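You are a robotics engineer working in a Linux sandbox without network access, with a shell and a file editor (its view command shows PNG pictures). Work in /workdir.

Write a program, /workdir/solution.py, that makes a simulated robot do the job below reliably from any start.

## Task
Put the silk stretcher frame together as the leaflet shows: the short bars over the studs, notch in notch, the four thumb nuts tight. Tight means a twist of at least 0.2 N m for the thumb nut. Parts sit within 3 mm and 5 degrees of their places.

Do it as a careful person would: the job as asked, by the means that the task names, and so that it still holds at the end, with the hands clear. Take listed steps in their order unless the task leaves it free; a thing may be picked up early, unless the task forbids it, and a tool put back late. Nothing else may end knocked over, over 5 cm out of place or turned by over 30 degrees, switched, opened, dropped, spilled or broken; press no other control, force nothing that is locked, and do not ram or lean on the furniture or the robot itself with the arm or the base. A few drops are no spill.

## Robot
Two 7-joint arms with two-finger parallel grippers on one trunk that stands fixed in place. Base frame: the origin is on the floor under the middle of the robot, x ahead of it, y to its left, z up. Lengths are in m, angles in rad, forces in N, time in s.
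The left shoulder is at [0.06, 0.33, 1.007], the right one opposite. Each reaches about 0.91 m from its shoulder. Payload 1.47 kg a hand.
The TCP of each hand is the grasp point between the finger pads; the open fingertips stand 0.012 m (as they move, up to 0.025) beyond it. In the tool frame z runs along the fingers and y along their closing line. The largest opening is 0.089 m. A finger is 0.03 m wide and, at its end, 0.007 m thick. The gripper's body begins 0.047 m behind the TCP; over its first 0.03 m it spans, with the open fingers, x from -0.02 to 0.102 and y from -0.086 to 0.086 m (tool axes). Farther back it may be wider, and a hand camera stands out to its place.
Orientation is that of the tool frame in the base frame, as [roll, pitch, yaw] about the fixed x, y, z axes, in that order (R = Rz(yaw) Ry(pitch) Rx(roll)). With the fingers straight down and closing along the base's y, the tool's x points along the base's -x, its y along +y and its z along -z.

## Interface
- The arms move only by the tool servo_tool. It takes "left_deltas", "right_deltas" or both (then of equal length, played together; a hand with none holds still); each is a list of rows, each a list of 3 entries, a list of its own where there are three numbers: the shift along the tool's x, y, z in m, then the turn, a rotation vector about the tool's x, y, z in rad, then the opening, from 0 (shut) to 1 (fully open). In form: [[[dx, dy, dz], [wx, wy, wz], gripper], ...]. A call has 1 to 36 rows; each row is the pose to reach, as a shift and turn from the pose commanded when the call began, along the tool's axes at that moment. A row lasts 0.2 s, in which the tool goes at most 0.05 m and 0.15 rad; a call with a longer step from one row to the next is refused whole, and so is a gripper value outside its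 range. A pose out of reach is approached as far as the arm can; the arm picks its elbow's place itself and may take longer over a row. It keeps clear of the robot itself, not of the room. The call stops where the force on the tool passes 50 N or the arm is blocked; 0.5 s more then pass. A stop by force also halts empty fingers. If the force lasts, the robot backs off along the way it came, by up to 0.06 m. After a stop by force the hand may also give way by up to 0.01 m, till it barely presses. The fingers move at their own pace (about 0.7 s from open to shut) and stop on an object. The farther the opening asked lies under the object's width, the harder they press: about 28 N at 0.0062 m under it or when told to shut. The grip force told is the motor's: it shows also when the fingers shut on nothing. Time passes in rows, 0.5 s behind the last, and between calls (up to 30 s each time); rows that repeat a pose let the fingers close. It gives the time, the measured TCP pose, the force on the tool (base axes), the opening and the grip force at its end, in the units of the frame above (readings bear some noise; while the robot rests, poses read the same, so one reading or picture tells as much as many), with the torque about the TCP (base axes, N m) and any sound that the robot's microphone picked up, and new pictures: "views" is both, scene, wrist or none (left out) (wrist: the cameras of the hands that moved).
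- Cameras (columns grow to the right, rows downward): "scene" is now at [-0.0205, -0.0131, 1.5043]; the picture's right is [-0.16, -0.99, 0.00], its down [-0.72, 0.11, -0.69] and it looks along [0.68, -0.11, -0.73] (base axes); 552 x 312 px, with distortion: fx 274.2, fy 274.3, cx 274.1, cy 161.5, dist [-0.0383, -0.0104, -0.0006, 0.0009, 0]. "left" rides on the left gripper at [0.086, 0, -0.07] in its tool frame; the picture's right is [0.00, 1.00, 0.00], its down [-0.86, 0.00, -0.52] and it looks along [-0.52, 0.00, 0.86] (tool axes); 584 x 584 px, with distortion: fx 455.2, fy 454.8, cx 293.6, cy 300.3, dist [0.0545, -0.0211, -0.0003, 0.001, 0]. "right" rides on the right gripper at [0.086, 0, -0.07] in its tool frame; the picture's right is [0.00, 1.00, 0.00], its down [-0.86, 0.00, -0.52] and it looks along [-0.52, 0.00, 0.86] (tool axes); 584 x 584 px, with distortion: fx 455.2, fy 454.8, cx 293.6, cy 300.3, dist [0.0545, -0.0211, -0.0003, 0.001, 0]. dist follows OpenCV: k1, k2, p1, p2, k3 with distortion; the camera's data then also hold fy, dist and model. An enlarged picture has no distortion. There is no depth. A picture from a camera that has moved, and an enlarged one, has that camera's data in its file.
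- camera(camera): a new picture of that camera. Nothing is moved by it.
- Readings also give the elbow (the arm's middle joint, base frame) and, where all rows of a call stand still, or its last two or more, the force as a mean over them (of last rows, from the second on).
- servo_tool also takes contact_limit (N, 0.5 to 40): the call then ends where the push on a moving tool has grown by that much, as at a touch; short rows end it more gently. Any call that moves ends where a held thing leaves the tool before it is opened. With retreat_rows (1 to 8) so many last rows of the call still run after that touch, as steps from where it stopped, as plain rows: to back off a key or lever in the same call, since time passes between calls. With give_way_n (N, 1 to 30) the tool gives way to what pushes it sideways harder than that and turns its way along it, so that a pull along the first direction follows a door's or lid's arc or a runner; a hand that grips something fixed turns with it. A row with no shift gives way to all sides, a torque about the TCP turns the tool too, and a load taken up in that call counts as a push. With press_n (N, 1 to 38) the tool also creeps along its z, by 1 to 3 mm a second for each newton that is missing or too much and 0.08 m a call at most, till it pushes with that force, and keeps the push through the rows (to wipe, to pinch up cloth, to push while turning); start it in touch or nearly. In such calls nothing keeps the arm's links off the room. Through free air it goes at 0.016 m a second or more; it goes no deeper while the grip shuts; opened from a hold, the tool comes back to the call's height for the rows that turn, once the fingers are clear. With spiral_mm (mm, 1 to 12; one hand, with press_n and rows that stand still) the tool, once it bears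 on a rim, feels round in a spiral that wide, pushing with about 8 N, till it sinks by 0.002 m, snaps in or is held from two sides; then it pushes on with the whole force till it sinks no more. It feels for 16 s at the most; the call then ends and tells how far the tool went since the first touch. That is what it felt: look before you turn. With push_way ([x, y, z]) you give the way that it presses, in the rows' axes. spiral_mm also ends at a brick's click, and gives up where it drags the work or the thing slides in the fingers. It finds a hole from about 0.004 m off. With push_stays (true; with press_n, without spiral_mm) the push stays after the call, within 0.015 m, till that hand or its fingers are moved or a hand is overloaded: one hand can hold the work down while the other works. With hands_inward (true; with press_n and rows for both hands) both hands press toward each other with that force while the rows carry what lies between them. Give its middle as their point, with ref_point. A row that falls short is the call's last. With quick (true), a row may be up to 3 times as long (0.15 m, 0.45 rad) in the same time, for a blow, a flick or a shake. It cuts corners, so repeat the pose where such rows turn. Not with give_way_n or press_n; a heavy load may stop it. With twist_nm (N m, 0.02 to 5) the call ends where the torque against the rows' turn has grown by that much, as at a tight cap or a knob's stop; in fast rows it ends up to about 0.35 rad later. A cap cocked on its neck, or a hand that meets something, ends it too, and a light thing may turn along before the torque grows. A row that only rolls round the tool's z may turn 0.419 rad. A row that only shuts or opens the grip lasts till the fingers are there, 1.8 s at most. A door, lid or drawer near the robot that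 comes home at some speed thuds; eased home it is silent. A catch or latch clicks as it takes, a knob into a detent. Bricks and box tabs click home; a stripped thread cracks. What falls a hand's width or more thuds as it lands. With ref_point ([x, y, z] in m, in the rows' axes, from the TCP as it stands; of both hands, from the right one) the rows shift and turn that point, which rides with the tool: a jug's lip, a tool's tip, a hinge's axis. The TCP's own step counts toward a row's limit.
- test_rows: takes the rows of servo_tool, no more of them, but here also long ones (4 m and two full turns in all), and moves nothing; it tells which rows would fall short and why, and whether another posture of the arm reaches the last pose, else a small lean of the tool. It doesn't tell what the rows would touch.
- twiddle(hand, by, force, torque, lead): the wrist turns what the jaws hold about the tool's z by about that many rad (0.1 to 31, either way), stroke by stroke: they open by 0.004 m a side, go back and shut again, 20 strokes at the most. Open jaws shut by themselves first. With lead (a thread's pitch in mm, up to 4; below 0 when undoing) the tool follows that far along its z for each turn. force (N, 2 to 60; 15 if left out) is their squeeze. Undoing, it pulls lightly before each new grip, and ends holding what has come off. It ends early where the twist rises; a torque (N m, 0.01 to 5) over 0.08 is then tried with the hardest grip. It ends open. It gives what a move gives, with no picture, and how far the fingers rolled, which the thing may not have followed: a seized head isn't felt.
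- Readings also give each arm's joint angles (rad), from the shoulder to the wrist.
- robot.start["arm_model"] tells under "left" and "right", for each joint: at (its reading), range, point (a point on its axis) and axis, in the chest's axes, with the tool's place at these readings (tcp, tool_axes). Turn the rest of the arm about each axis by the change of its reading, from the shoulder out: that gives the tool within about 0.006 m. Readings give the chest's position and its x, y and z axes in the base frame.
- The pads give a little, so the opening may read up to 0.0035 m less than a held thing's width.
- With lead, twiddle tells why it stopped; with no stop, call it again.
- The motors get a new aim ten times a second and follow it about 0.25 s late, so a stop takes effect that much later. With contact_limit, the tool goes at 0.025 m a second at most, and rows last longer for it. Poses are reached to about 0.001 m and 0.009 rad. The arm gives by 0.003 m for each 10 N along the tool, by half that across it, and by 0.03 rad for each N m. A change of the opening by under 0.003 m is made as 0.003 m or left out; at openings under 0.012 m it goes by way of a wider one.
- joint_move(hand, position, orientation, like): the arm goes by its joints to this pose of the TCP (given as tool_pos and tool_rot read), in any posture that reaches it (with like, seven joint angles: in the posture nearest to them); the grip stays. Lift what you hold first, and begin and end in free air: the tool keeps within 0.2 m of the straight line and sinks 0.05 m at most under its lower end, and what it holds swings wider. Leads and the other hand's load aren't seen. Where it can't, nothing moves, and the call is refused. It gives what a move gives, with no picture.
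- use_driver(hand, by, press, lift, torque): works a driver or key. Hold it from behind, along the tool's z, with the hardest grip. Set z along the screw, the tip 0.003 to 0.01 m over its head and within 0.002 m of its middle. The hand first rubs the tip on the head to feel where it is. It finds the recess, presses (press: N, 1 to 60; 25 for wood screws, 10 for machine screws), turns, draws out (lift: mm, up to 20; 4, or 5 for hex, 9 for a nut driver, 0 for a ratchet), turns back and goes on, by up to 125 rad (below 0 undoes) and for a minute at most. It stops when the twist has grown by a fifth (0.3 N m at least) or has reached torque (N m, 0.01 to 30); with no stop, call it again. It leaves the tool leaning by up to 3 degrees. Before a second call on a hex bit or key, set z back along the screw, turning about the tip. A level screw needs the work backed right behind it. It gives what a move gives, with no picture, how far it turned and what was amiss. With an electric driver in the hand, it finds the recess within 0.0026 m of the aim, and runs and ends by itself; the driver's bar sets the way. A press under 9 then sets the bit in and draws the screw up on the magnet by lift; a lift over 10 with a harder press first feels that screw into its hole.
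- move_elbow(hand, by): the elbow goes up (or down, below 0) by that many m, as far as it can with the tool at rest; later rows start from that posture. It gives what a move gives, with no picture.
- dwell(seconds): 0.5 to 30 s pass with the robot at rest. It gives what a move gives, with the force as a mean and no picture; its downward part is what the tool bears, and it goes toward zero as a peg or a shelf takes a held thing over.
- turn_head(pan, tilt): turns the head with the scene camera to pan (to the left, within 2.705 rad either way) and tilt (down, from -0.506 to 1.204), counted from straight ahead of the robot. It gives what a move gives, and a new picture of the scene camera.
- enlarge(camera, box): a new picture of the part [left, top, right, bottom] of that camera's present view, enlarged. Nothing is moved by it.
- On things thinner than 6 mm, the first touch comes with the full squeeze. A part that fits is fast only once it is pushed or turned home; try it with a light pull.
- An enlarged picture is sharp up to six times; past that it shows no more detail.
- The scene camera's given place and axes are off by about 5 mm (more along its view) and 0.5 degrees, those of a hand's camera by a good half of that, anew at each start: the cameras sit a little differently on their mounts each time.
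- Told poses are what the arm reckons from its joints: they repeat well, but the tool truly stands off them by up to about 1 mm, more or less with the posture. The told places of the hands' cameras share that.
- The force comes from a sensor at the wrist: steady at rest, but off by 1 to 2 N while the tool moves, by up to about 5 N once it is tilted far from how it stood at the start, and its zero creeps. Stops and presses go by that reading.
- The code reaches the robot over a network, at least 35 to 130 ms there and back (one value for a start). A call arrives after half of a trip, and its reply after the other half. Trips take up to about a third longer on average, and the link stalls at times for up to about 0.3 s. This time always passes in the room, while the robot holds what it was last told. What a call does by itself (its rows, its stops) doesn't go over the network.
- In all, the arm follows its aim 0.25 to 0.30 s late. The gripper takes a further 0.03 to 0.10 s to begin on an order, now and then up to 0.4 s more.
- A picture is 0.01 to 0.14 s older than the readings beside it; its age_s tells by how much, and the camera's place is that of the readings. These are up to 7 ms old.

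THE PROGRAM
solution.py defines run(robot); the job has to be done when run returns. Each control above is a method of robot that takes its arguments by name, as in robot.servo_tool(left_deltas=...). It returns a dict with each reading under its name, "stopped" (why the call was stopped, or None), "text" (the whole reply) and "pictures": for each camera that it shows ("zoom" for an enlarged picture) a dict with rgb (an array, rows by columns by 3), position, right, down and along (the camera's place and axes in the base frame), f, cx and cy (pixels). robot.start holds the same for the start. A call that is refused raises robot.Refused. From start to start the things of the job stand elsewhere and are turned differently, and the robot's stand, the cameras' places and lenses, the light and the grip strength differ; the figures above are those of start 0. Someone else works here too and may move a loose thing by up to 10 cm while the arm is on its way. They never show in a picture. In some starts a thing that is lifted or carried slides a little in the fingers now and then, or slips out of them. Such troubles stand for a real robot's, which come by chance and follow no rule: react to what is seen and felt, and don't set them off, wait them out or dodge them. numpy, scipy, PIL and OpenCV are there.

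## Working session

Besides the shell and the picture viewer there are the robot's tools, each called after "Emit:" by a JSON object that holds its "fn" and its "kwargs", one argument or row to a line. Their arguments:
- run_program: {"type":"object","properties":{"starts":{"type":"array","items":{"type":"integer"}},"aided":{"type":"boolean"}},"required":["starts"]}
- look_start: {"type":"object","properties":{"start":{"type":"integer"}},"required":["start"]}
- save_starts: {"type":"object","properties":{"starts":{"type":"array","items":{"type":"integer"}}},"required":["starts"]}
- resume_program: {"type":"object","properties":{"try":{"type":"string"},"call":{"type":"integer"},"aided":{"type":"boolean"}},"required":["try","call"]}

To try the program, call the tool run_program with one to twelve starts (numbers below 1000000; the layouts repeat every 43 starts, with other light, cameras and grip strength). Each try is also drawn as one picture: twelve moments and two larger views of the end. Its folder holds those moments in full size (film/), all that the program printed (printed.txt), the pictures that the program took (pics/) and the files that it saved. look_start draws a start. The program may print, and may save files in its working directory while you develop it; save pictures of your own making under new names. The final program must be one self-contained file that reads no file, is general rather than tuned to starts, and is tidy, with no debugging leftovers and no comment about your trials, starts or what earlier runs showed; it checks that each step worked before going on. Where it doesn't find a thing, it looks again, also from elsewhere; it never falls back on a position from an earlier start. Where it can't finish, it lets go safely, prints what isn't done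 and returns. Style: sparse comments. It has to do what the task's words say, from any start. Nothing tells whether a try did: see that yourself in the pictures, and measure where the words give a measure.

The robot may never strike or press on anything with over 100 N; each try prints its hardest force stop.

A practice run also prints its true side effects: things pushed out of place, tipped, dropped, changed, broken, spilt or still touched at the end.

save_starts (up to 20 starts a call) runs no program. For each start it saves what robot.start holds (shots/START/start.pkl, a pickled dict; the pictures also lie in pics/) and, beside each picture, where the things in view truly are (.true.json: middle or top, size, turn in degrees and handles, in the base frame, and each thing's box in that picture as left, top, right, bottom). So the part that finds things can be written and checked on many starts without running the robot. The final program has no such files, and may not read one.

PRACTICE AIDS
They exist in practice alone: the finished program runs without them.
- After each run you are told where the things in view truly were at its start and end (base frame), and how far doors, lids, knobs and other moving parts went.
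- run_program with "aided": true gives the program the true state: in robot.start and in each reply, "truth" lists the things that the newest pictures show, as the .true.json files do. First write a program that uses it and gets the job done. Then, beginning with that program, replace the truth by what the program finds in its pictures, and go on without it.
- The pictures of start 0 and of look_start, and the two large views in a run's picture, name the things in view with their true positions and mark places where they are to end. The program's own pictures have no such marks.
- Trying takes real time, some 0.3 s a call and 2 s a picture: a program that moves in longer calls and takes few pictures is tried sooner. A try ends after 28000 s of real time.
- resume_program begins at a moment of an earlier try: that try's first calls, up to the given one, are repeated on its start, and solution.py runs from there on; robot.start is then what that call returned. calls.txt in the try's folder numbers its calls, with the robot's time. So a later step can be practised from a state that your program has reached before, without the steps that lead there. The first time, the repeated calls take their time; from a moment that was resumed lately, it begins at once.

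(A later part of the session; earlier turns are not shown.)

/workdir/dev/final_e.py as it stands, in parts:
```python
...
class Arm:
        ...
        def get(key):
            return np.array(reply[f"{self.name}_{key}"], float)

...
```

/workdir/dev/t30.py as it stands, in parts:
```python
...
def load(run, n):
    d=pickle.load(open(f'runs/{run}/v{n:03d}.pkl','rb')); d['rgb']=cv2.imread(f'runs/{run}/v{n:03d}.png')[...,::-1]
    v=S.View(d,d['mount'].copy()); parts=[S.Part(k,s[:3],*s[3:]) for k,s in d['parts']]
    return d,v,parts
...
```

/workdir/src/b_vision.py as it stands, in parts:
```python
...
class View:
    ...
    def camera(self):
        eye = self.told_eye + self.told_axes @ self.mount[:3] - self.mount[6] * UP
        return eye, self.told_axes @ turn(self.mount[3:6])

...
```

Emit:
{"fn": "run_program", "kwargs": {
  "starts": [9116,9119,9122,9127,9130,9133,9136,9141,9145,9148,9150,9154]
}}

```text
start 9116: the program ran to its end; ended at 968 s after 462 calls; force stops 0; side effects: none; picture: runs/060_start9116/film.png
truly, at the start (base frame, m): long frame bar middle [0.602, -0.151, 0.914], turned 89.0 degrees; long frame bar middle [0.54, -0.13, 0.914], turned -85.0 degrees; short frame bar middle [0.45, 0.046, 0.909], turned 99.0 degrees; short frame bar middle [0.573, -0.389, 0.909], turned -11.0 degrees; thumb nut middle [0.474, -0.163, 0.907], turned -163.0 degrees; thumb nut middle [0.577, -0.462, 0.907], turned -180.0 degrees; thumb nut middle [0.414, -0.169, 0.907], turned 41.0 degrees; thumb nut middle [0.458, -0.314, 0.907], turned -18.0 degrees
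truly, at the end (base frame, m): long frame bar middle [0.458, 0.017, 0.914], turned 89.0 degrees; long frame bar middle [0.588, 0.017, 0.914], turned -90.0 degrees; short frame bar middle [0.524, 0.132, 0.909], turned 180.0 degrees; short frame bar middle [0.522, -0.098, 0.909], turned 0.0 degrees; thumb nut middle [0.459, 0.132, 0.925], turned -119.0 degrees; thumb nut middle [0.457, -0.098, 0.925], turned -3.0 degrees; thumb nut middle [0.589, 0.132, 0.925], turned 169.0 degrees; thumb nut middle [0.587, -0.098, 0.925], turned 82.0 degrees
Setback: the thumb nut slipped out of the fingers.
The frame is together and its four thumb nuts are tight.

start 9119: the program ran to its end; ended at 876 s after 431 calls; force stops 0; side effects: none; picture: runs/060_start9119/film.png
truly, at the start (base frame, m): long frame bar middle [0.658, -0.218, 0.914], turned -85.0 degrees; long frame bar middle [0.587, -0.176, 0.914], turned -89.0 degrees; short frame bar middle [0.517, 0.118, 0.909], turned -75.0 degrees; short frame bar middle [0.641, -0.452, 0.909], turned 22.0 degrees; thumb nut middle [0.493, -0.106, 0.907], turned -16.0 degrees; thumb nut middle [0.496, -0.232, 0.907], turned 80.0 degrees; thumb nut middle [0.667, 0.002, 0.907], turned 70.0 degrees; thumb nut middle [0.485, -0.331, 0.907], turned 133.0 degrees
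truly, at the end (base frame, m): long frame bar middle [0.635, -0.001, 0.914], turned -91.0 degrees; long frame bar middle [0.505, 0.001, 0.914], turned -91.0 degrees; short frame bar middle [0.571, 0.115, 0.909], turned -1.0 degrees; short frame bar middle [0.568, -0.115, 0.909], turned -1.0 degrees; thumb nut middle [0.503, -0.114, 0.925], turned 59.0 degrees; thumb nut middle [0.506, 0.116, 0.925], turned -169.0 degrees; thumb nut middle [0.636, 0.114, 0.925], turned -173.0 degrees; thumb nut middle [0.634, -0.116, 0.925], turned -130.0 degrees
The frame is together and its four thumb nuts are tight.

start 9122: the program ran to its end; ended at 1048 s after 475 calls; force stops 0; side effects: none; picture: runs/060_start9122/film.png
truly, at the start (base frame, m): long frame bar middle [0.544, 0.014, 0.914], turned 87.0 degrees; long frame bar middle [0.466, -0.018, 0.914], turned -92.0 degrees; short frame bar middle [0.396, 0.18, 0.909], turned -92.0 degrees; short frame bar middle [0.467, -0.288, 0.909], turned -14.0 degrees; thumb nut middle [0.389, -0.016, 0.907], turned 67.0 degrees; thumb nut middle [0.379, -0.211, 0.907], turned 178.0 degrees; thumb nut middle [0.516, -0.206, 0.907], turned -5.0 degrees; thumb nut middle [0.354, -0.137, 0.907], turned -21.0 degrees; frame leaflet middle [0.699, -0.1, 1.02], turned -90.0 degrees
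truly, at the end (base frame, m): long frame bar middle [0.483, 0.172, 0.914], turned 91.0 degrees; long frame bar middle [0.353, 0.17, 0.914], turned -89.0 degrees; short frame bar middle [0.417, 0.286, 0.909], turned 1.0 degrees; short frame bar middle [0.419, 0.056, 0.909], turned 1.0 degrees; thumb nut middle [0.352, 0.285, 0.925], turned -132.0 degrees; thumb nut middle [0.482, 0.287, 0.925], turned -52.0 degrees; thumb nut middle [0.485, 0.057, 0.925], turned 127.0 degrees; thumb nut middle [0.354, 0.055, 0.925], turned 77.0 degrees
Setback: the short bar slipped out of the fingers.
Setback: the short bar slipped out of the fingers.
Setback: the short bar slipped out of the fingers.
Setback: the long bar slipped out of the fingers.
Setback: a short bar is not where it should be.
The frame is together and its four thumb nuts are tight.

start 9127: the program ran to its end; ended at 868 s after 407 calls; force stops 0; side effects: none; picture: runs/060_start9127/film.png
truly, at the start (base frame, m): long frame bar middle [0.624, -0.19, 0.914], turned -97.0 degrees; long frame bar middle [0.544, -0.196, 0.914], turned -90.0 degrees; short frame bar middle [0.616, 0.142, 0.909], turned -114.0 degrees; short frame bar middle [0.456, -0.334, 0.909], turned -81.0 degrees; thumb nut middle [0.468, 0.048, 0.907], turned 47.0 degrees; thumb nut middle [0.455, -0.147, 0.907], turned 85.0 degrees; thumb nut middle [0.532, 0.021, 0.907], turned 8.0 degrees; thumb nut middle [0.546, -0.417, 0.907], turned -142.0 degrees
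truly, at the end (base frame, m): long frame bar middle [0.445, -0.169, 0.914], turned -90.0 degrees; long frame bar middle [0.574, -0.171, 0.914], turned -90.0 degrees; short frame bar middle [0.51, -0.055, 0.909], turned 179.0 degrees; short frame bar middle [0.509, -0.284, 0.909], turned -1.0 degrees; thumb nut middle [0.444, -0.284, 0.925], turned 132.0 degrees; thumb nut middle [0.446, -0.054, 0.925], turned -151.0 degrees; thumb nut middle [0.575, -0.056, 0.925], turned 78.0 degrees; thumb nut middle [0.573, -0.286, 0.925], turned -45.0 degrees
The frame is together and its four thumb nuts are tight.

start 9130: the program ran to its end; ended at 834 s after 390 calls; force stops 0; side effects: none; picture: runs/060_start9130/film.png
truly, at the start (base frame, m): long frame bar middle [0.573, -0.195, 0.914], turned -95.0 degrees; long frame bar middle [0.505, -0.303, 0.914], turned -89.0 degrees; short frame bar middle [0.415, -0.085, 0.909], turned 63.0 degrees; short frame bar middle [0.515, -0.502, 0.909], turned -12.0 degrees; thumb nut middle [0.506, 0.06, 0.907], turned 98.0 degrees; thumb nut middle [0.371, -0.497, 0.907], turned -26.0 degrees; thumb nut middle [0.587, 0.148, 0.907], turned 91.0 degrees; thumb nut middle [0.409, -0.395, 0.907], turned -177.0 degrees
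truly, at the end (base frame, m): long frame bar middle [0.405, -0.131, 0.914], turned -91.0 degrees; long frame bar middle [0.535, -0.132, 0.914], turned -91.0 degrees; short frame bar middle [0.471, -0.016, 0.909], turned 180.0 degrees; short frame bar middle [0.469, -0.246, 0.909], turned -1.0 degrees; thumb nut middle [0.537, -0.017, 0.925], turned 169.0 degrees; thumb nut middle [0.534, -0.247, 0.925], turned 90.0 degrees; thumb nut middle [0.407, -0.016, 0.925], turned -34.0 degrees; thumb nut middle [0.404, -0.246, 0.925], turned -21.0 degrees
Setback: a long bar is not where it should be.
The frame is together and its four thumb nuts are tight.

start 9133: the program ran to its end; ended at 903 s after 451 calls; force stops 0; side effects: none; picture: runs/060_start9133/film.png
truly, at the start (base frame, m): long frame bar middle [0.617, -0.265, 0.914], turned -83.0 degrees; long frame bar middle [0.55, -0.23, 0.914], turned -90.0 degrees; short frame bar middle [0.609, 0.087, 0.909], turned 100.0 degrees; short frame bar middle [0.529, -0.475, 0.909], turned 9.0 degrees; thumb nut middle [0.532, 0.163, 0.907], turned 127.0 degrees; thumb nut middle [0.46, -0.328, 0.907], turned -26.0 degrees; thumb nut middle [0.495, -0.134, 0.907], turned -39.0 degrees; thumb nut middle [0.72, -0.521, 0.907], turned -76.0 degrees
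truly, at the end (base frame, m): long frame bar middle [0.581, -0.027, 0.914], turned -91.0 degrees; long frame bar middle [0.452, -0.022, 0.914], turned -92.0 degrees; short frame bar middle [0.519, 0.09, 0.909], turned 178.0 degrees; short frame bar middle [0.513, -0.139, 0.909], turned -2.0 degrees; thumb nut middle [0.584, 0.088, 0.925], turned -165.0 degrees; thumb nut middle [0.579, -0.142, 0.925], turned 74.0 degrees; thumb nut middle [0.455, 0.092, 0.925], turned 53.0 degrees; thumb nut middle [0.448, -0.137, 0.925], turned 170.0 degrees
Setback: a thumb nut is not where it should be.
The frame is together and its four thumb nuts are tight.

start 9136: the program ran to its end; ended at 833 s after 399 calls; force stops 0; side effects: none; picture: runs/060_start9136/film.png
truly, at the start (base frame, m): long frame bar middle [0.506, -0.039, 0.914], turned -92.0 degrees; long frame bar middle [0.445, -0.063, 0.914], turned -92.0 degrees; short frame bar middle [0.381, 0.247, 0.909], turned -94.0 degrees; short frame bar middle [0.441, -0.266, 0.909], turned 8.0 degrees; thumb nut middle [0.444, 0.134, 0.907], turned 76.0 degrees; thumb nut middle [0.523, -0.361, 0.907], turned -165.0 degrees; thumb nut middle [0.349, -0.017, 0.907], turned 40.0 degrees; thumb nut middle [0.375, -0.193, 0.907], turned -160.0 degrees; frame leaflet middle [0.699, -0.15, 1.02], turned -90.0 degrees
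truly, at the end (base frame, m): long frame bar middle [0.485, -0.051, 0.914], turned -90.0 degrees; long frame bar middle [0.355, -0.05, 0.914], turned -90.0 degrees; short frame bar middle [0.42, 0.065, 0.909], turned 0.0 degrees; short frame bar middle [0.421, -0.165, 0.909], turned 0.0 degrees; thumb nut middle [0.355, 0.065, 0.925], turned -165.0 degrees; thumb nut middle [0.485, 0.064, 0.925], turned -36.0 degrees; thumb nut middle [0.485, -0.166, 0.925], turned 93.0 degrees; thumb nut middle [0.356, -0.165, 0.925], turned -87.0 degrees
The frame is together and its four thumb nuts are tight.

start 9141: the program ran to its end; ended at 589 s after 295 calls; force stops 0; side effects: none; picture: runs/060_start9141/film.png
truly, at the start (base frame, m): long frame bar middle [0.563, -0.152, 0.914], turned -93.0 degrees; long frame bar middle [0.49, -0.101, 0.914], turned -99.0 degrees; short frame bar middle [0.423, 0.196, 0.909], turned -79.0 degrees; short frame bar middle [0.507, -0.34, 0.909], turned 5.0 degrees; thumb nut middle [0.416, -0.005, 0.907], turned 100.0 degrees; thumb nut middle [0.476, -0.421, 0.907], turned -11.0 degrees; thumb nut middle [0.594, 0.194, 0.907], turned -129.0 degrees; thumb nut middle [0.391, -0.173, 0.907], turned -115.0 degrees
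truly, at the end (base frame, m): long frame bar middle [0.484, 0.152, 0.914], turned -89.0 degrees; long frame bar middle [0.528, 0.181, 0.914], turned -90.0 degrees; short frame bar middle [0.495, 0.376, 0.909], turned 0.0 degrees; short frame bar middle [0.507, -0.34, 0.909], turned 5.0 degrees; thumb nut middle [0.416, -0.005, 0.907], turned 100.0 degrees; thumb nut middle [0.476, -0.421, 0.907], turned -11.0 degrees; thumb nut middle [0.594, 0.194, 0.907], turned -129.0 degrees; thumb nut middle [0.391, -0.173, 0.907], turned -115.0 degrees
Setback: the short bar slipped out of the fingers.
Setback: the short bar slipped out of the fingers.
Setback: a long bar is not where it should be.
Setback: the fingers met something beside a long bar.
Setback: the fingers met something beside a long bar.
Setback: the fingers met something beside a long bar.
Setback: the fingers met something beside a long bar.
Setback: the fingers met something beside a long bar.
Setback: the fingers met something beside a long bar.
Not done. Left are short bars to seat: 2, thumb nuts to put on: 4, thumb nuts to tighten: 4.

start 9145: the program ran to its end; ended at 877 s after 396 calls; force stops 0; side effects: none; picture: runs/060_start9145/film.png
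truly, at the start (base frame, m): long frame bar middle [0.552, -0.048, 0.914], turned -98.0 degrees; long frame bar middle [0.479, -0.025, 0.914], turned 91.0 degrees; short frame bar middle [0.518, 0.178, 0.909], turned 5.0 degrees; short frame bar middle [0.398, -0.125, 0.909], turned -74.0 degrees; thumb nut middle [0.41, 0.262, 0.907], turned -33.0 degrees; thumb nut middle [0.479, -0.252, 0.907], turned 1.0 degrees; thumb nut middle [0.585, 0.293, 0.907], turned 163.0 degrees; thumb nut middle [0.589, -0.311, 0.907], turned -166.0 degrees; frame leaflet middle [0.749, -0.1, 1.02], turned -90.0 degrees
truly, at the end (base frame, m): long frame bar middle [0.405, -0.02, 0.914], turned -89.0 degrees; long frame bar middle [0.535, -0.019, 0.914], turned 90.0 degrees; short frame bar middle [0.469, 0.095, 0.909], turned 1.0 degrees; short frame bar middle [0.47, -0.134, 0.909], turned -179.0 degrees; thumb nut middle [0.534, 0.096, 0.925], turned 30.0 degrees; thumb nut middle [0.406, -0.135, 0.925], turned 93.0 degrees; thumb nut middle [0.535, -0.134, 0.925], turned -30.0 degrees; thumb nut middle [0.404, 0.095, 0.925], turned -30.0 degrees
Setback: the fingers did not close on the short bar.
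The frame is together and its four thumb nuts are tight.

start 9148: the program ran to its end; ended at 1089 s after 499 calls; force stops 0; side effects: none; picture: runs/060_start9148/film.png
truly, at the start (base frame, m): long frame bar middle [0.514, -0.007, 0.914], turned 93.0 degrees; long frame bar middle [0.449, -0.124, 0.914], turned 94.0 degrees; short frame bar middle [0.412, 0.171, 0.909], turned 96.0 degrees; short frame bar middle [0.386, -0.333, 0.909], turned -89.0 degrees; thumb nut middle [0.337, -0.011, 0.907], turned 128.0 degrees; thumb nut middle [0.446, -0.338, 0.907], turned 56.0 degrees; thumb nut middle [0.536, 0.189, 0.907], turned -148.0 degrees; thumb nut middle [0.329, -0.338, 0.907], turned -137.0 degrees; frame leaflet middle [0.699, -0.2, 1.02], turned -90.0 degrees
truly, at the end (base frame, m): long frame bar middle [0.33, 0.222, 0.914], turned 90.0 degrees; long frame bar middle [0.461, 0.221, 0.914], turned 90.0 degrees; short frame bar middle [0.396, 0.336, 0.909], turned 179.0 degrees; short frame bar middle [0.395, 0.106, 0.909], turned 0.0 degrees; thumb nut middle [0.331, 0.337, 0.925], turned -34.0 degrees; thumb nut middle [0.33, 0.107, 0.925], turned -130.0 degrees; thumb nut middle [0.461, 0.336, 0.925], turned 53.0 degrees; thumb nut middle [0.461, 0.106, 0.925], turned -14.0 degrees
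Setback: something is in the way of the long bar.
Setback: something is in the way of the long bar.
Setback: something is in the way of the long bar.
Setback: something is in the way of the long bar.
Setback: something is in the way of the long bar.
Setback: something is in the way of the long bar.
Setback: something is in the way of the long bar.
Setback: something is in the way of the long bar.
Setback: something is in the way of the long bar.
Setback: the thumb nut slipped out of the fingers.
Setback: the thumb nut slipped out of the fingers.
The frame is together and its four thumb nuts are tight.

start 9150: the program ran to its end; ended at 1248 s after 569 calls; force stops 0; side effects: none; picture: runs/060_start9150/film.png
truly, at the start (base frame, m): long frame bar middle [0.467, -0.217, 0.914], turned -86.0 degrees; long frame bar middle [0.569, -0.137, 0.914], turned -90.0 degrees; short frame bar middle [0.631, -0.089, 0.909], turned -93.0 degrees; short frame bar middle [0.547, -0.461, 0.909], turned -5.0 degrees; thumb nut middle [0.52, 0.073, 0.907], turned -110.0 degrees; thumb nut middle [0.618, 0.136, 0.907], turned -74.0 degrees; thumb nut middle [0.646, -0.328, 0.907], turned -128.0 degrees
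truly, at the end (base frame, m): long frame bar middle [0.456, -0.112, 0.914], turned -90.0 degrees; long frame bar middle [0.586, -0.112, 0.914], turned -90.0 degrees; short frame bar middle [0.522, 0.003, 0.909], turned 0.0 degrees; short frame bar middle [0.52, -0.227, 0.909], turned 0.0 degrees; thumb nut middle [0.586, -0.227, 0.925], turned -66.0 degrees; thumb nut middle [0.587, 0.003, 0.925], turned 169.0 degrees; thumb nut middle [0.457, 0.003, 0.925], turned 122.0 degrees; thumb nut middle [0.455, -0.227, 0.925], turned 175.0 degrees
Setback: the short bar slipped out of the fingers.
Setback: the long bar slipped out of the fingers.
Setback: the thumb nut slipped out of the fingers.
Setback: the thumb nut slipped out of the fingers.
Setback: the thumb nut slipped out of the fingers.
The frame is together and its four thumb nuts are tight.

start 9154: the program ran to its end; ended at 887 s after 387 calls; force stops 0; side effects: none; picture: runs/060_start9154/film.png
truly, at the start (base frame, m): long frame bar middle [0.657, -0.157, 0.914], turned -87.0 degrees; long frame bar middle [0.589, -0.213, 0.914], turned -85.0 degrees; short frame bar middle [0.612, 0.263, 0.909], turned -160.0 degrees; short frame bar middle [0.502, -0.357, 0.909], turned -86.0 degrees; thumb nut middle [0.569, 0.066, 0.907], turned 98.0 degrees; thumb nut middle [0.629, -0.407, 0.907], turned 97.0 degrees; thumb nut middle [0.663, 0.134, 0.907], turned 61.0 degrees; thumb nut middle [0.52, -0.092, 0.907], turned -48.0 degrees
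truly, at the end (base frame, m): long frame bar middle [0.636, -0.051, 0.914], turned -90.0 degrees; long frame bar middle [0.506, -0.051, 0.914], turned -90.0 degrees; short frame bar middle [0.571, 0.064, 0.909], turned -180.0 degrees; short frame bar middle [0.571, -0.166, 0.909], turned 0.0 degrees; thumb nut middle [0.636, 0.064, 0.925], turned 175.0 degrees; thumb nut middle [0.636, -0.166, 0.925], turned -153.0 degrees; thumb nut middle [0.507, 0.064, 0.925], turned -108.0 degrees; thumb nut middle [0.506, -0.166, 0.925], turned 18.0 degrees
Setback: the fingers did not close on the thumb nut.
The frame is together and its four thumb nuts are tight.
```

View /workdir/runs/060_start9141/film.png

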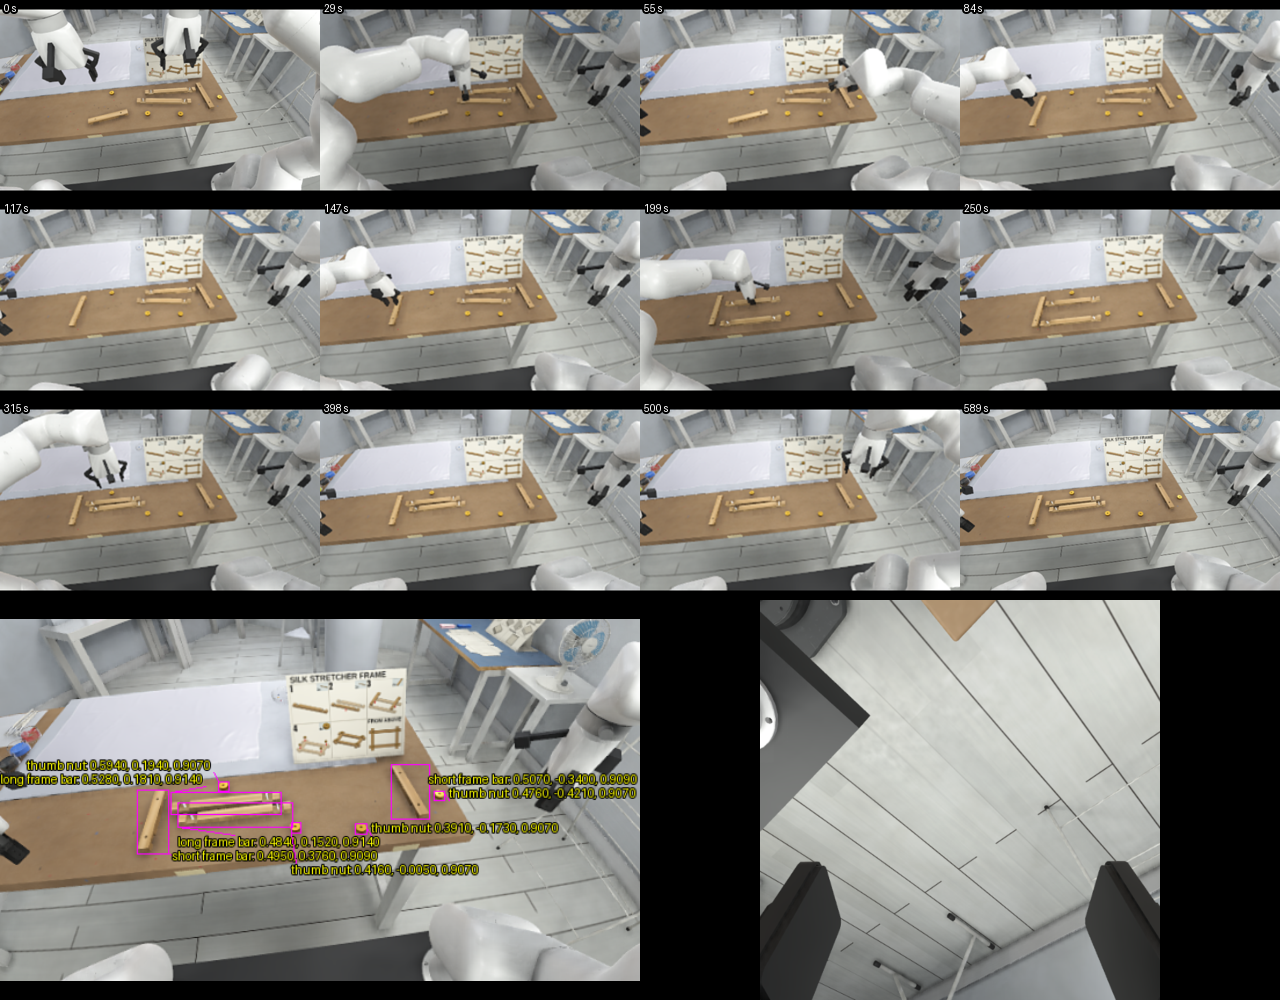

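View /workdir/runs/060_start9148/film.png

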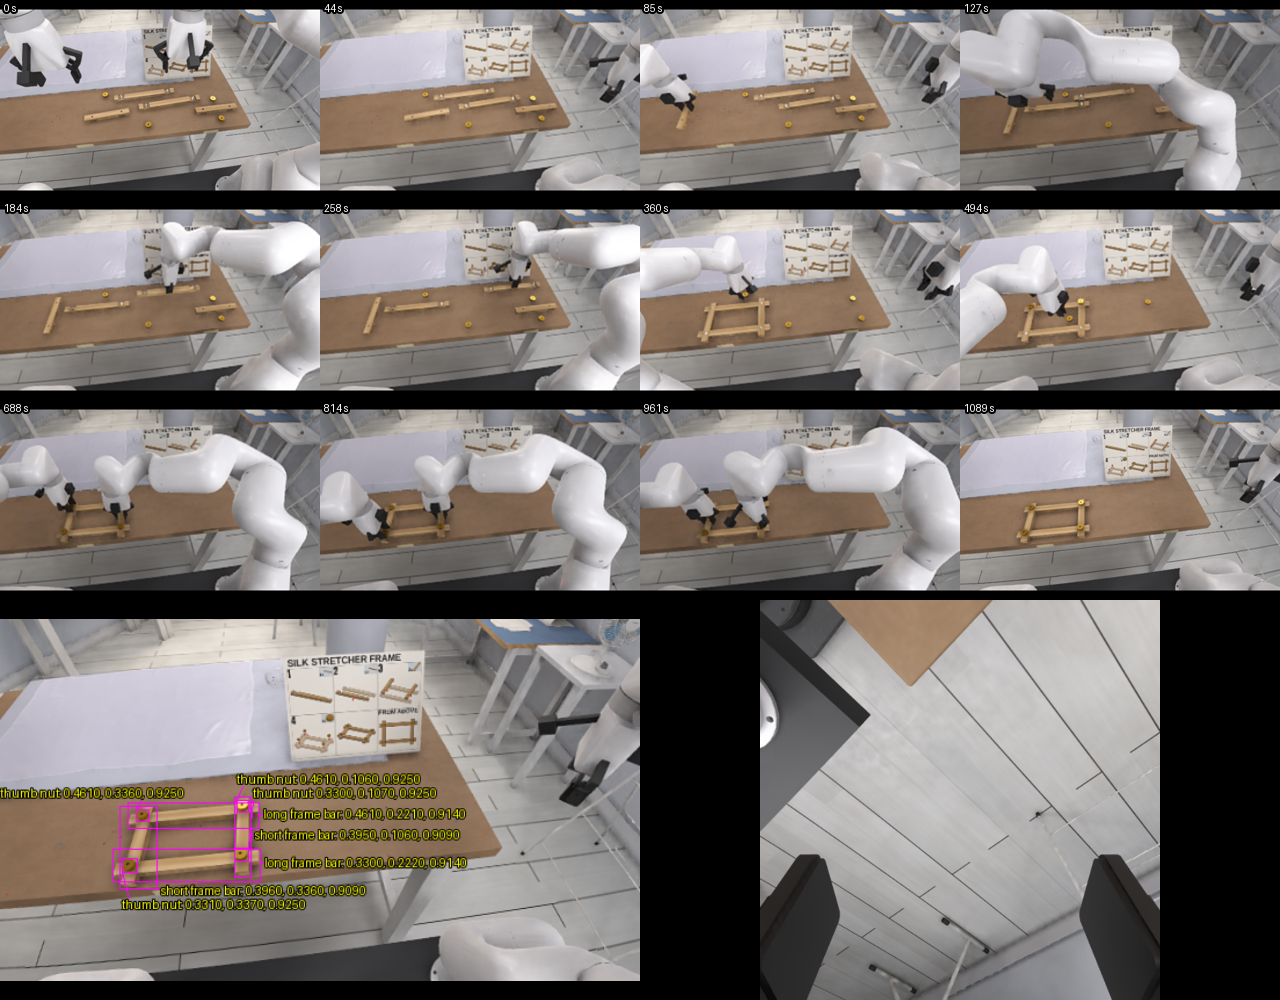

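```bash
cd /workdir; ls runs/060_start9141 runs/060_start9141/pics | head -30; ls runs/060_start9141/pics | wc -l; sed -n 1,3p runs/060_start9141/calls.txt | cut -c1-300; sed -n 150,215p runs/060_start9141/calls.txt | cut -c1-200
```

```text
runs/060_start9141:
calls.txt
film
film.png
pics
printed.txt
solution.py

runs/060_start9141/pics:
000_left.json
000_left.png
000_right.json
000_right.png
000_scene.json
000_scene.png
004_right.json
004_right.png
006_right.json
006_right.png
010_left.json
010_left.png
013_left.json
013_left.png
015_left.json
015_left.png
018_left.json
018_left.png
020_left.json
020_left.png
023_left.json
194
1 5.2 s servo_tool
2 7.3 s servo_tool
3 7.4 s camera
150 281.0 s servo_tool
151 281.1 s camera
152 285.0 s servo_tool
153 285.1 s camera
154 286.1 s servo_tool
155 287.8 s servo_tool
156 291.1 s servo_tool
157 291.2 s camera
158 293.4 s servo_tool
159 293.5 s camera
160 298.5 s servo_tool
161 302.7 s servo_tool
162 302.8 s camera
163 305.0 s servo_tool
164 305.1 s camera
165 311.0 s servo_tool
166 315.5 s servo_tool
167 315.6 s camera
168 317.4 s servo_tool
169 317.5 s camera
170 325.6 s servo_tool
171 326.8 s servo_tool
172 326.9 s camera
173 330.8 s servo_tool
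174 330.9 s camera
175 332.1 s servo_tool
176 334.4 s servo_tool
177 335.3 s servo_tool
178 337.5 s servo_tool
179 341.1 s servo_tool
180 341.2 s camera
181 343.4 s servo_tool
182 343.5 s camera
183 348.5 s servo_tool
184 352.7 s servo_tool
185 352.8 s camera
186 355.0 s servo_tool
187 355.1 s camera
188 360.8 s servo_tool
189 365.2 s servo_tool
190 365.3 s camera
191 367.1 s servo_tool
192 367.2 s camera
193 375.0 s servo_tool
194 376.2 s servo_tool
195 376.3 s camera
196 380.2 s servo_tool
197 380.2 s camera
198 381.5 s servo_tool
199 383.8 s servo_tool
200 384.8 s servo_tool
201 386.9 s servo_tool
202 390.5 s servo_tool
203 390.6 s camera
204 392.8 s servo_tool
205 392.9 s camera
206 397.9 s servo_tool
207 402.1 s servo_tool
208 402.2 s camera
209 404.4 s servo_tool
210 404.5 s camera
211 410.4 s servo_tool
212 414.7 s servo_tool
213 414.8 s camera
214 416.6 s servo_tool
215 416.7 s camera
```

```bash
cd /workdir && ls runs/060_start9141/pics/*.png | tr '\n' ' ' | sed 's#runs/060_start9141/pics/##g'; echo; ls runs/060_start9148/pics/*.png | head -40 | tr '\n' ' ' | sed 's#runs/060_start9148/pics/##g'; echo; sed -n 45,135p runs/060_start9148/calls.txt | awk '{printf "%s:%s:%s ", $1,$2,substr($4,1,3)}'; python - <<'E'
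import cv2, numpy as np, json, glob
def tile(f):
    im=cv2.imread(f); d=json.load(open(f[:-3]+'json'))
    cv2.putText(im,f.split('/')[-1]+' '+str(np.round(np.array(d['position'])*1e3).astype(int)),(5,20),0,0.6,(0,0,255),2); return im
fs=[glob.glob(f'runs/060_start9141/pics/{n:03d}_*.png')[0] for n in (151,153,172,174,195,197)]
ims=[tile(f) for f in fs]
cv2.imwrite('dev/x.png',np.vstack([np.hstack(ims[:3]),np.hstack(ims[3:])]))
E
```

```text
000_left.png 000_right.png 000_scene.png 004_right.png 006_right.png 010_left.png 013_left.png 015_left.png 018_left.png 020_left.png 023_left.png 025_left.png 031_right.png 033_right.png 036_right.png 038_right.png 041_right.png 046_left.png 051_left.png 059_left.png 061_left.png 067_right.png 069_right.png 074_left.png 077_left.png 080_left.png 084_left.png 089_left.png 097_right.png 102_right.png 107_right.png 115_left.png 117_left.png 122_left.png 126_left.png 138_left.png 140_left.png 144_left.png 151_left.png 153_left.png 157_right.png 159_right.png 163_left.png 165_left.png 167_left.png 172_left.png 175_left.png 182_left.png 184_left.png 188_left.png 190_left.png 194_right.png 196_right.png 200_left.png 202_left.png 205_left.png 207_left.png 214_left.png 216_left.png 220_right.png 222_right.png 225_left.png 227_left.png 231_left.png 233_left.png 239_left.png 241_left.png 245_right.png 247_right.png 250_left.png 252_left.png 256_left.png 258_left.png 264_left.png 266_left.png 270_right.png 272_right.png 275_left.png 277_left.png 281_left.png 283_left.png 289_left.png 291_left.png 295_right.png 297_right.png 300_left.png 302_left.png 305_left.png 308_left.png 314_left.png 316_left.png 319_right.png 321_right.png 326_left.png 328_left.png 331_left.png 333_left.png 
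000_left.png 000_right.png 000_scene.png 004_right.png 006_right.png 010_left.png 013_left.png 015_left.png 018_left.png 020_left.png 023_left.png 025_left.png 029_right.png 032_right.png 034_right.png 037_right.png 039_right.png 045_left.png 050_left.png 055_left.png 065_left.png 070_left.png 075_left.png 087_right.png 090_right.png 094_right.png 098_right.png 142_right.png 145_right.png 148_left.png 151_left.png 154_right.png 157_right.png 159_right.png 161_right.png 166_right.png 170_right.png 182_left.png 184_left.png 188_left.png 
45:89.8:ser 46:90.8:ser 47:92.4:ser 48:94.5:ser 49:97.2:joi 50:100.2:ser 51:100.3:cam 52:101.6:ser 53:104.1:ser 54:105.1:ser 55:105.2:cam 56:107.0:ser 57:108.0:ser 58:111.8:ser 59:111.9:cam 60:113.2:ser 61:116.6:ser 62:117.6:ser 63:119.3:ser 64:122.1:ser 65:127.0:ser 66:128.8:ser 67:130.8:joi 68:132.4:ser 69:132.5:cam 70:136.8:ser 71:136.9:cam 72:138.2:ser 73:140.7:ser 74:141.7:ser 75:141.8:cam 76:143.6:ser 77:147.0:ser 78:147.1:cam 79:148.4:ser 80:151.1:ser 81:152.6:ser 82:153.6:ser 83:154.8:ser 84:157.6:ser 85:159.0:ser 86:160.3:ser 87:161.5:ser 88:164.3:ser 89:165.8:ser 90:167.8:ser 91:169.0:ser 92:171.7:ser 93:173.3:ser 94:176.2:ser 95:177.4:ser 96:180.1:ser 97:181.6:ser 98:184.4:ser 99:185.7:ser 100:188.4:ser 101:189.8:ser 102:191.1:ser 103:192.3:ser 104:195.0:ser 105:196.4:ser 106:197.7:ser 107:198.9:ser 108:201.7:ser 109:203.2:ser 110:206.2:ser 111:207.4:ser 112:210.2:ser 113:211.3:ser 114:213.4:ser 115:216.8:ser 116:217.0:cam 117:219.2:ser 118:219.3:cam 119:224.6:ser 120:229.3:ser 121:229.4:cam 122:231.7:ser 123:231.8:cam 124:237.9:ser 125:242.0:ser 126:242.1:cam 127:244.0:ser 128:244.1:cam 129:252.4:ser 130:252.5:cam 131:256.6:ser 132:256.8:cam 133:258.1:ser 134:260.5:ser 135:261.8:ser Traceback (most recent call last):
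  File "<stdin>", line 5, in <module>
IndexError: list index out of range
```

View /workdir/dev/x.png

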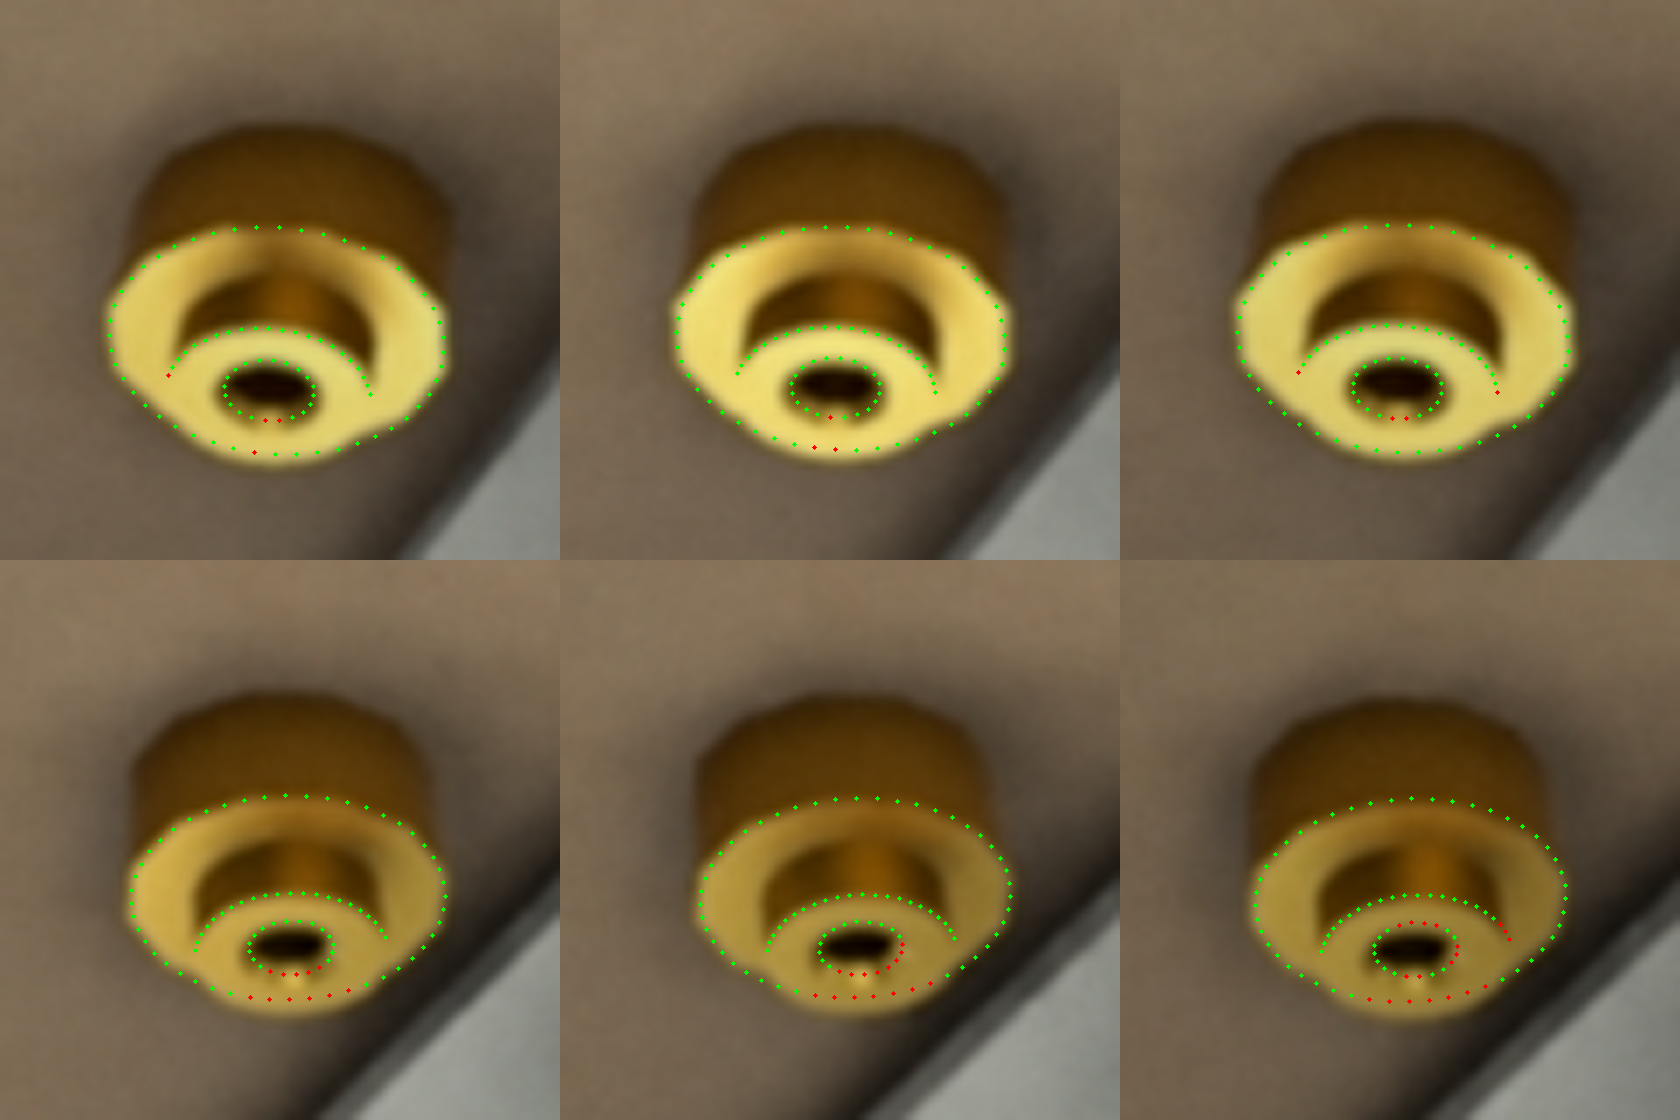

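```bash
cd /workdir && python - <<'E'
import cv2, numpy as np, json, glob
def tile(f):
    im=cv2.imread(f); d=json.load(open(f[:-3]+'json'))
    cv2.putText(im,f.split('/')[-1]+' '+str(np.round(np.array(d['position'])*1e3).astype(int)),(5,20),0,0.6,(0,0,255),2); return im
fs=[glob.glob(f'runs/060_start9141/pics/{n:03d}_*.png')[0] for n in (205,207,233)]+[glob.glob(f'runs/060_start9148/pics/{n:03d}_*.png')[0] for n in (90,94,98)]
ims=[tile(f) for f in fs]
cv2.imwrite('dev/x.png',np.vstack([np.hstack(ims[:3]),np.hstack(ims[3:])]))
E
cat runs/060_start9148/pics/098_right.json | head -40; ls runs/060_start9148/film
```

```text
{"position": [0.3314, 0.3071, 1.0475], "right": [1.0, 0.0112, 0.0011], "down": [0.009, -0.8528, 0.5222], "along": [0.0068, -0.5221, -0.8528], "f": 455.2, "cx": 293.6, "cy": 300.3, "fy": 454.8, "dist": [0.0545, -0.0211, -0.0003, 0.001, 0], "model": "radial", "age_s": 0.023}00_0s.png
01_44s.png
02_85s.png
03_127s.png
04_184s.png
05_258s.png
06_360s.png
07_494s.png
08_688s.png
09_814s.png
10_961s.png
11_1089s.png
```

View /workdir/dev/x.png

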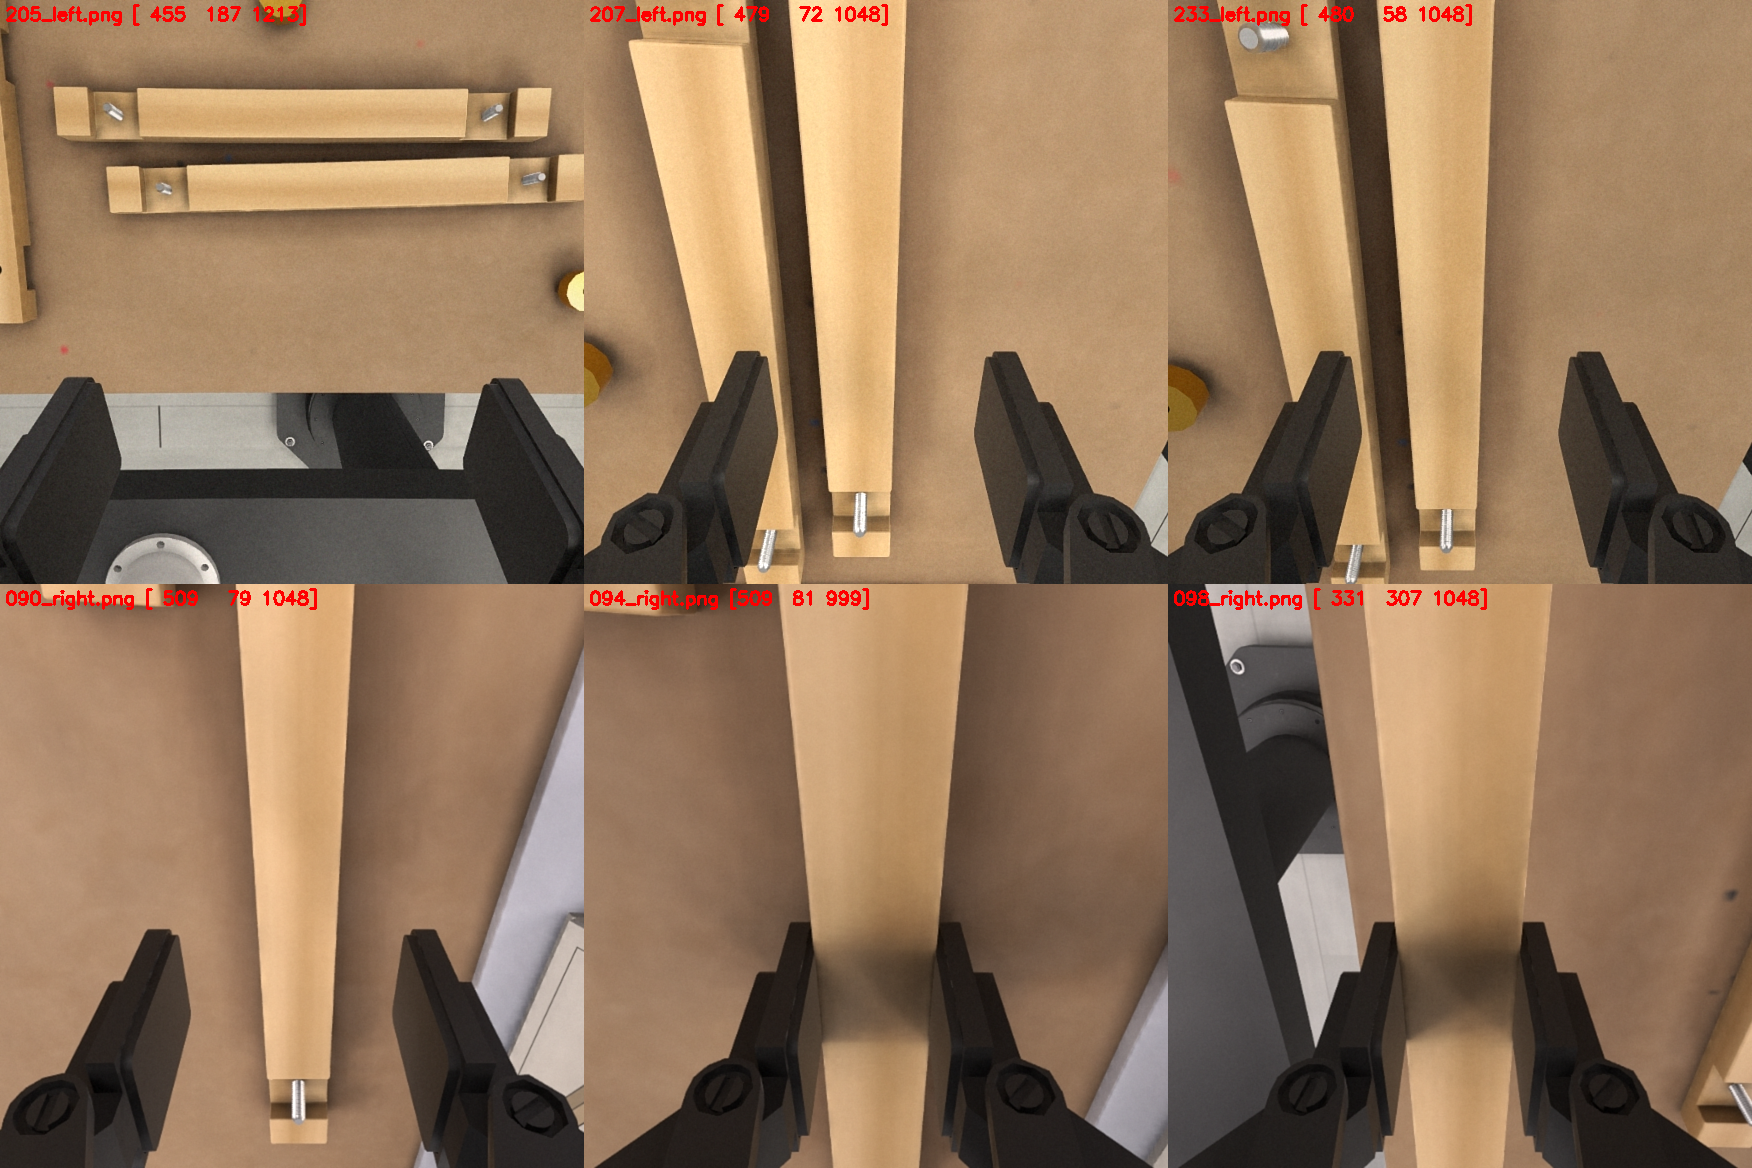

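```bash
cd /workdir && cat > solution.py <<'E'
import numpy as np, cv2
def run(robot):
    s=robot.start
    side='left' if s['left_tool_pos'][2]<s['right_tool_pos'][2] else 'right'
    def show(r): print(r['time_s'],r[side+'_tool_pos'],r[side+'_tool_rot'],r[side+'_width'],r[side+'_force'],r[side+'_torque'],r.get('stopped'))
    def pic(n): cv2.imwrite(n+'.png',np.asarray(robot.camera(camera=side)['pictures'][side]['rgb'])[...,::-1])
    show(s); pic('a')
    g=0.033/0.089 if side=='left' else 0.0
    r=robot.servo_tool(**{side+'_deltas':[[[0,0,z],[0,0,0],g] for z in np.arange(0.004,0.0321,0.004).tolist()]},contact_limit=4.0,views='none')
    show(r); pic('b')
    r=robot.servo_tool(**{side+'_deltas':[[[0,0,-0.03],[0,0,0],g]]*2},views='none'); show(r)
E
```

```text
(no output)
```

Emit:
{"fn": "resume_program", "kwargs": {
  "try": "060_start9141",
  "call": 175
}}

```text
start 9141: the program ran to its end; ended at 336 s after 4 calls; force stops 0; side effects: none; picture: runs/061_start9141/film.png
truly, at the start (base frame, m): long frame bar middle [0.563, -0.152, 0.914], turned -93.0 degrees; long frame bar middle [0.49, -0.101, 0.914], turned -99.0 degrees; short frame bar middle [0.423, 0.196, 0.909], turned -79.0 degrees; short frame bar middle [0.507, -0.34, 0.909], turned 5.0 degrees; thumb nut middle [0.416, -0.005, 0.907], turned 100.0 degrees; thumb nut middle [0.476, -0.421, 0.907], turned -11.0 degrees; thumb nut middle [0.594, 0.194, 0.907], turned -129.0 degrees; thumb nut middle [0.391, -0.173, 0.907], turned -115.0 degrees
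truly, at the end (base frame, m): long frame bar middle [0.484, 0.152, 0.914], turned -89.0 degrees; long frame bar middle [0.526, 0.181, 0.914], turned -90.0 degrees; short frame bar middle [0.495, 0.376, 0.909], turned 0.0 degrees; short frame bar middle [0.507, -0.34, 0.909], turned 5.0 degrees; thumb nut middle [0.416, -0.005, 0.907], turned 100.0 degrees; thumb nut middle [0.476, -0.421, 0.907], turned -11.0 degrees; thumb nut middle [0.391, -0.173, 0.907], turned -115.0 degrees; frame leaflet middle [0.749, -0.2, 1.02], turned -90.0 degrees
332.1 [0.4837, 0.1507, 0.9575] [3.14, -0.002, -1.548] 0.0329 [-0.4, 0.2, 0.1] [-0.03, -0.06, 0.01] None
334.4 [0.4842, 0.1509, 0.9344] [-3.141, -0.002, -1.548] 0.0329 [-1.0, 0.3, 0.9] [-0.01, -0.1, 0.01] stopped in row 8 (left hand): the force on the tool changed by as much as was asked; the commanded pose now lies on the row's line, as far along as the tool got
335.5 [0.484, 0.1513, 0.9645] [-3.141, -0.002, -1.548] 0.0329 [-0.1, 0.0, -0.3] [0.02, -0.01, 0.0] None
```

Emit:
{"fn": "resume_program", "kwargs": {
  "try": "060_start9148",
  "call": 79
}}

```text
start 9148: the program ran to its end; ended at 152 s after 4 calls; force stops 0; side effects: frame rail a is still touched; picture: runs/062_start9148/film.png
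truly, at the start (base frame, m): long frame bar middle [0.514, -0.007, 0.914], turned 93.0 degrees; long frame bar middle [0.449, -0.124, 0.914], turned 94.0 degrees; short frame bar middle [0.412, 0.171, 0.909], turned 96.0 degrees; short frame bar middle [0.386, -0.333, 0.909], turned -89.0 degrees; thumb nut middle [0.337, -0.011, 0.907], turned 128.0 degrees; thumb nut middle [0.446, -0.338, 0.907], turned 56.0 degrees; thumb nut middle [0.536, 0.189, 0.907], turned -148.0 degrees; thumb nut middle [0.329, -0.338, 0.907], turned -137.0 degrees; frame leaflet middle [0.699, -0.2, 1.02], turned -90.0 degrees
truly, at the end (base frame, m): long frame bar middle [0.333, 0.219, 0.945], turned 90.0 degrees; long frame bar middle [0.463, 0.221, 0.914], turned 90.0 degrees; short frame bar middle [0.444, 0.421, 0.909], turned 180.0 degrees; short frame bar middle [0.386, -0.333, 0.909], turned -89.0 degrees; thumb nut middle [0.337, -0.011, 0.907], turned 128.0 degrees; thumb nut middle [0.536, 0.189, 0.907], turned -148.0 degrees
148.4 [0.3328, 0.2199, 0.9617] [3.14, 0.007, 1.572] 0.0281 [-0.3, -0.6, -0.7] [0.08, -0.05, 0.01] None
150.8 [0.3328, 0.2201, 0.9381] [3.14, 0.003, 1.57] 0.0281 [-0.1, -0.1, -0.3] [0.16, -0.05, 0.0] stopped in row 8 (right hand): the force on the tool changed by as much as was asked; the commanded pose now lies on the row's line, as far along as the tool got
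152.0 [0.3328, 0.2196, 0.9689] [3.14, 0.005, 1.572] 0.0281 [-0.3, -0.5, -1.1] [0.07, -0.04, 0.0] None
```

```bash
cd /workdir && cp dev/final_e.py solution.py && python - <<'E'
import cv2, numpy as np
a=[cv2.imread(f) for f in ('runs/061_start9141/a.png','runs/061_start9141/b.png','runs/062_start9148/a.png','runs/062_start9148/b.png')]
z=cv2.resize(a[1][292:584,100:392],None,fx=2,fy=2,interpolation=cv2.INTER_CUBIC)
cv2.imwrite('dev/x.png',np.vstack([np.hstack([a[0],a[1],z]),np.hstack([cv2.imread('runs/060_start9148/pics/098_right.png'),a[2],a[3]])]))
E
```

```text
(no output)
```

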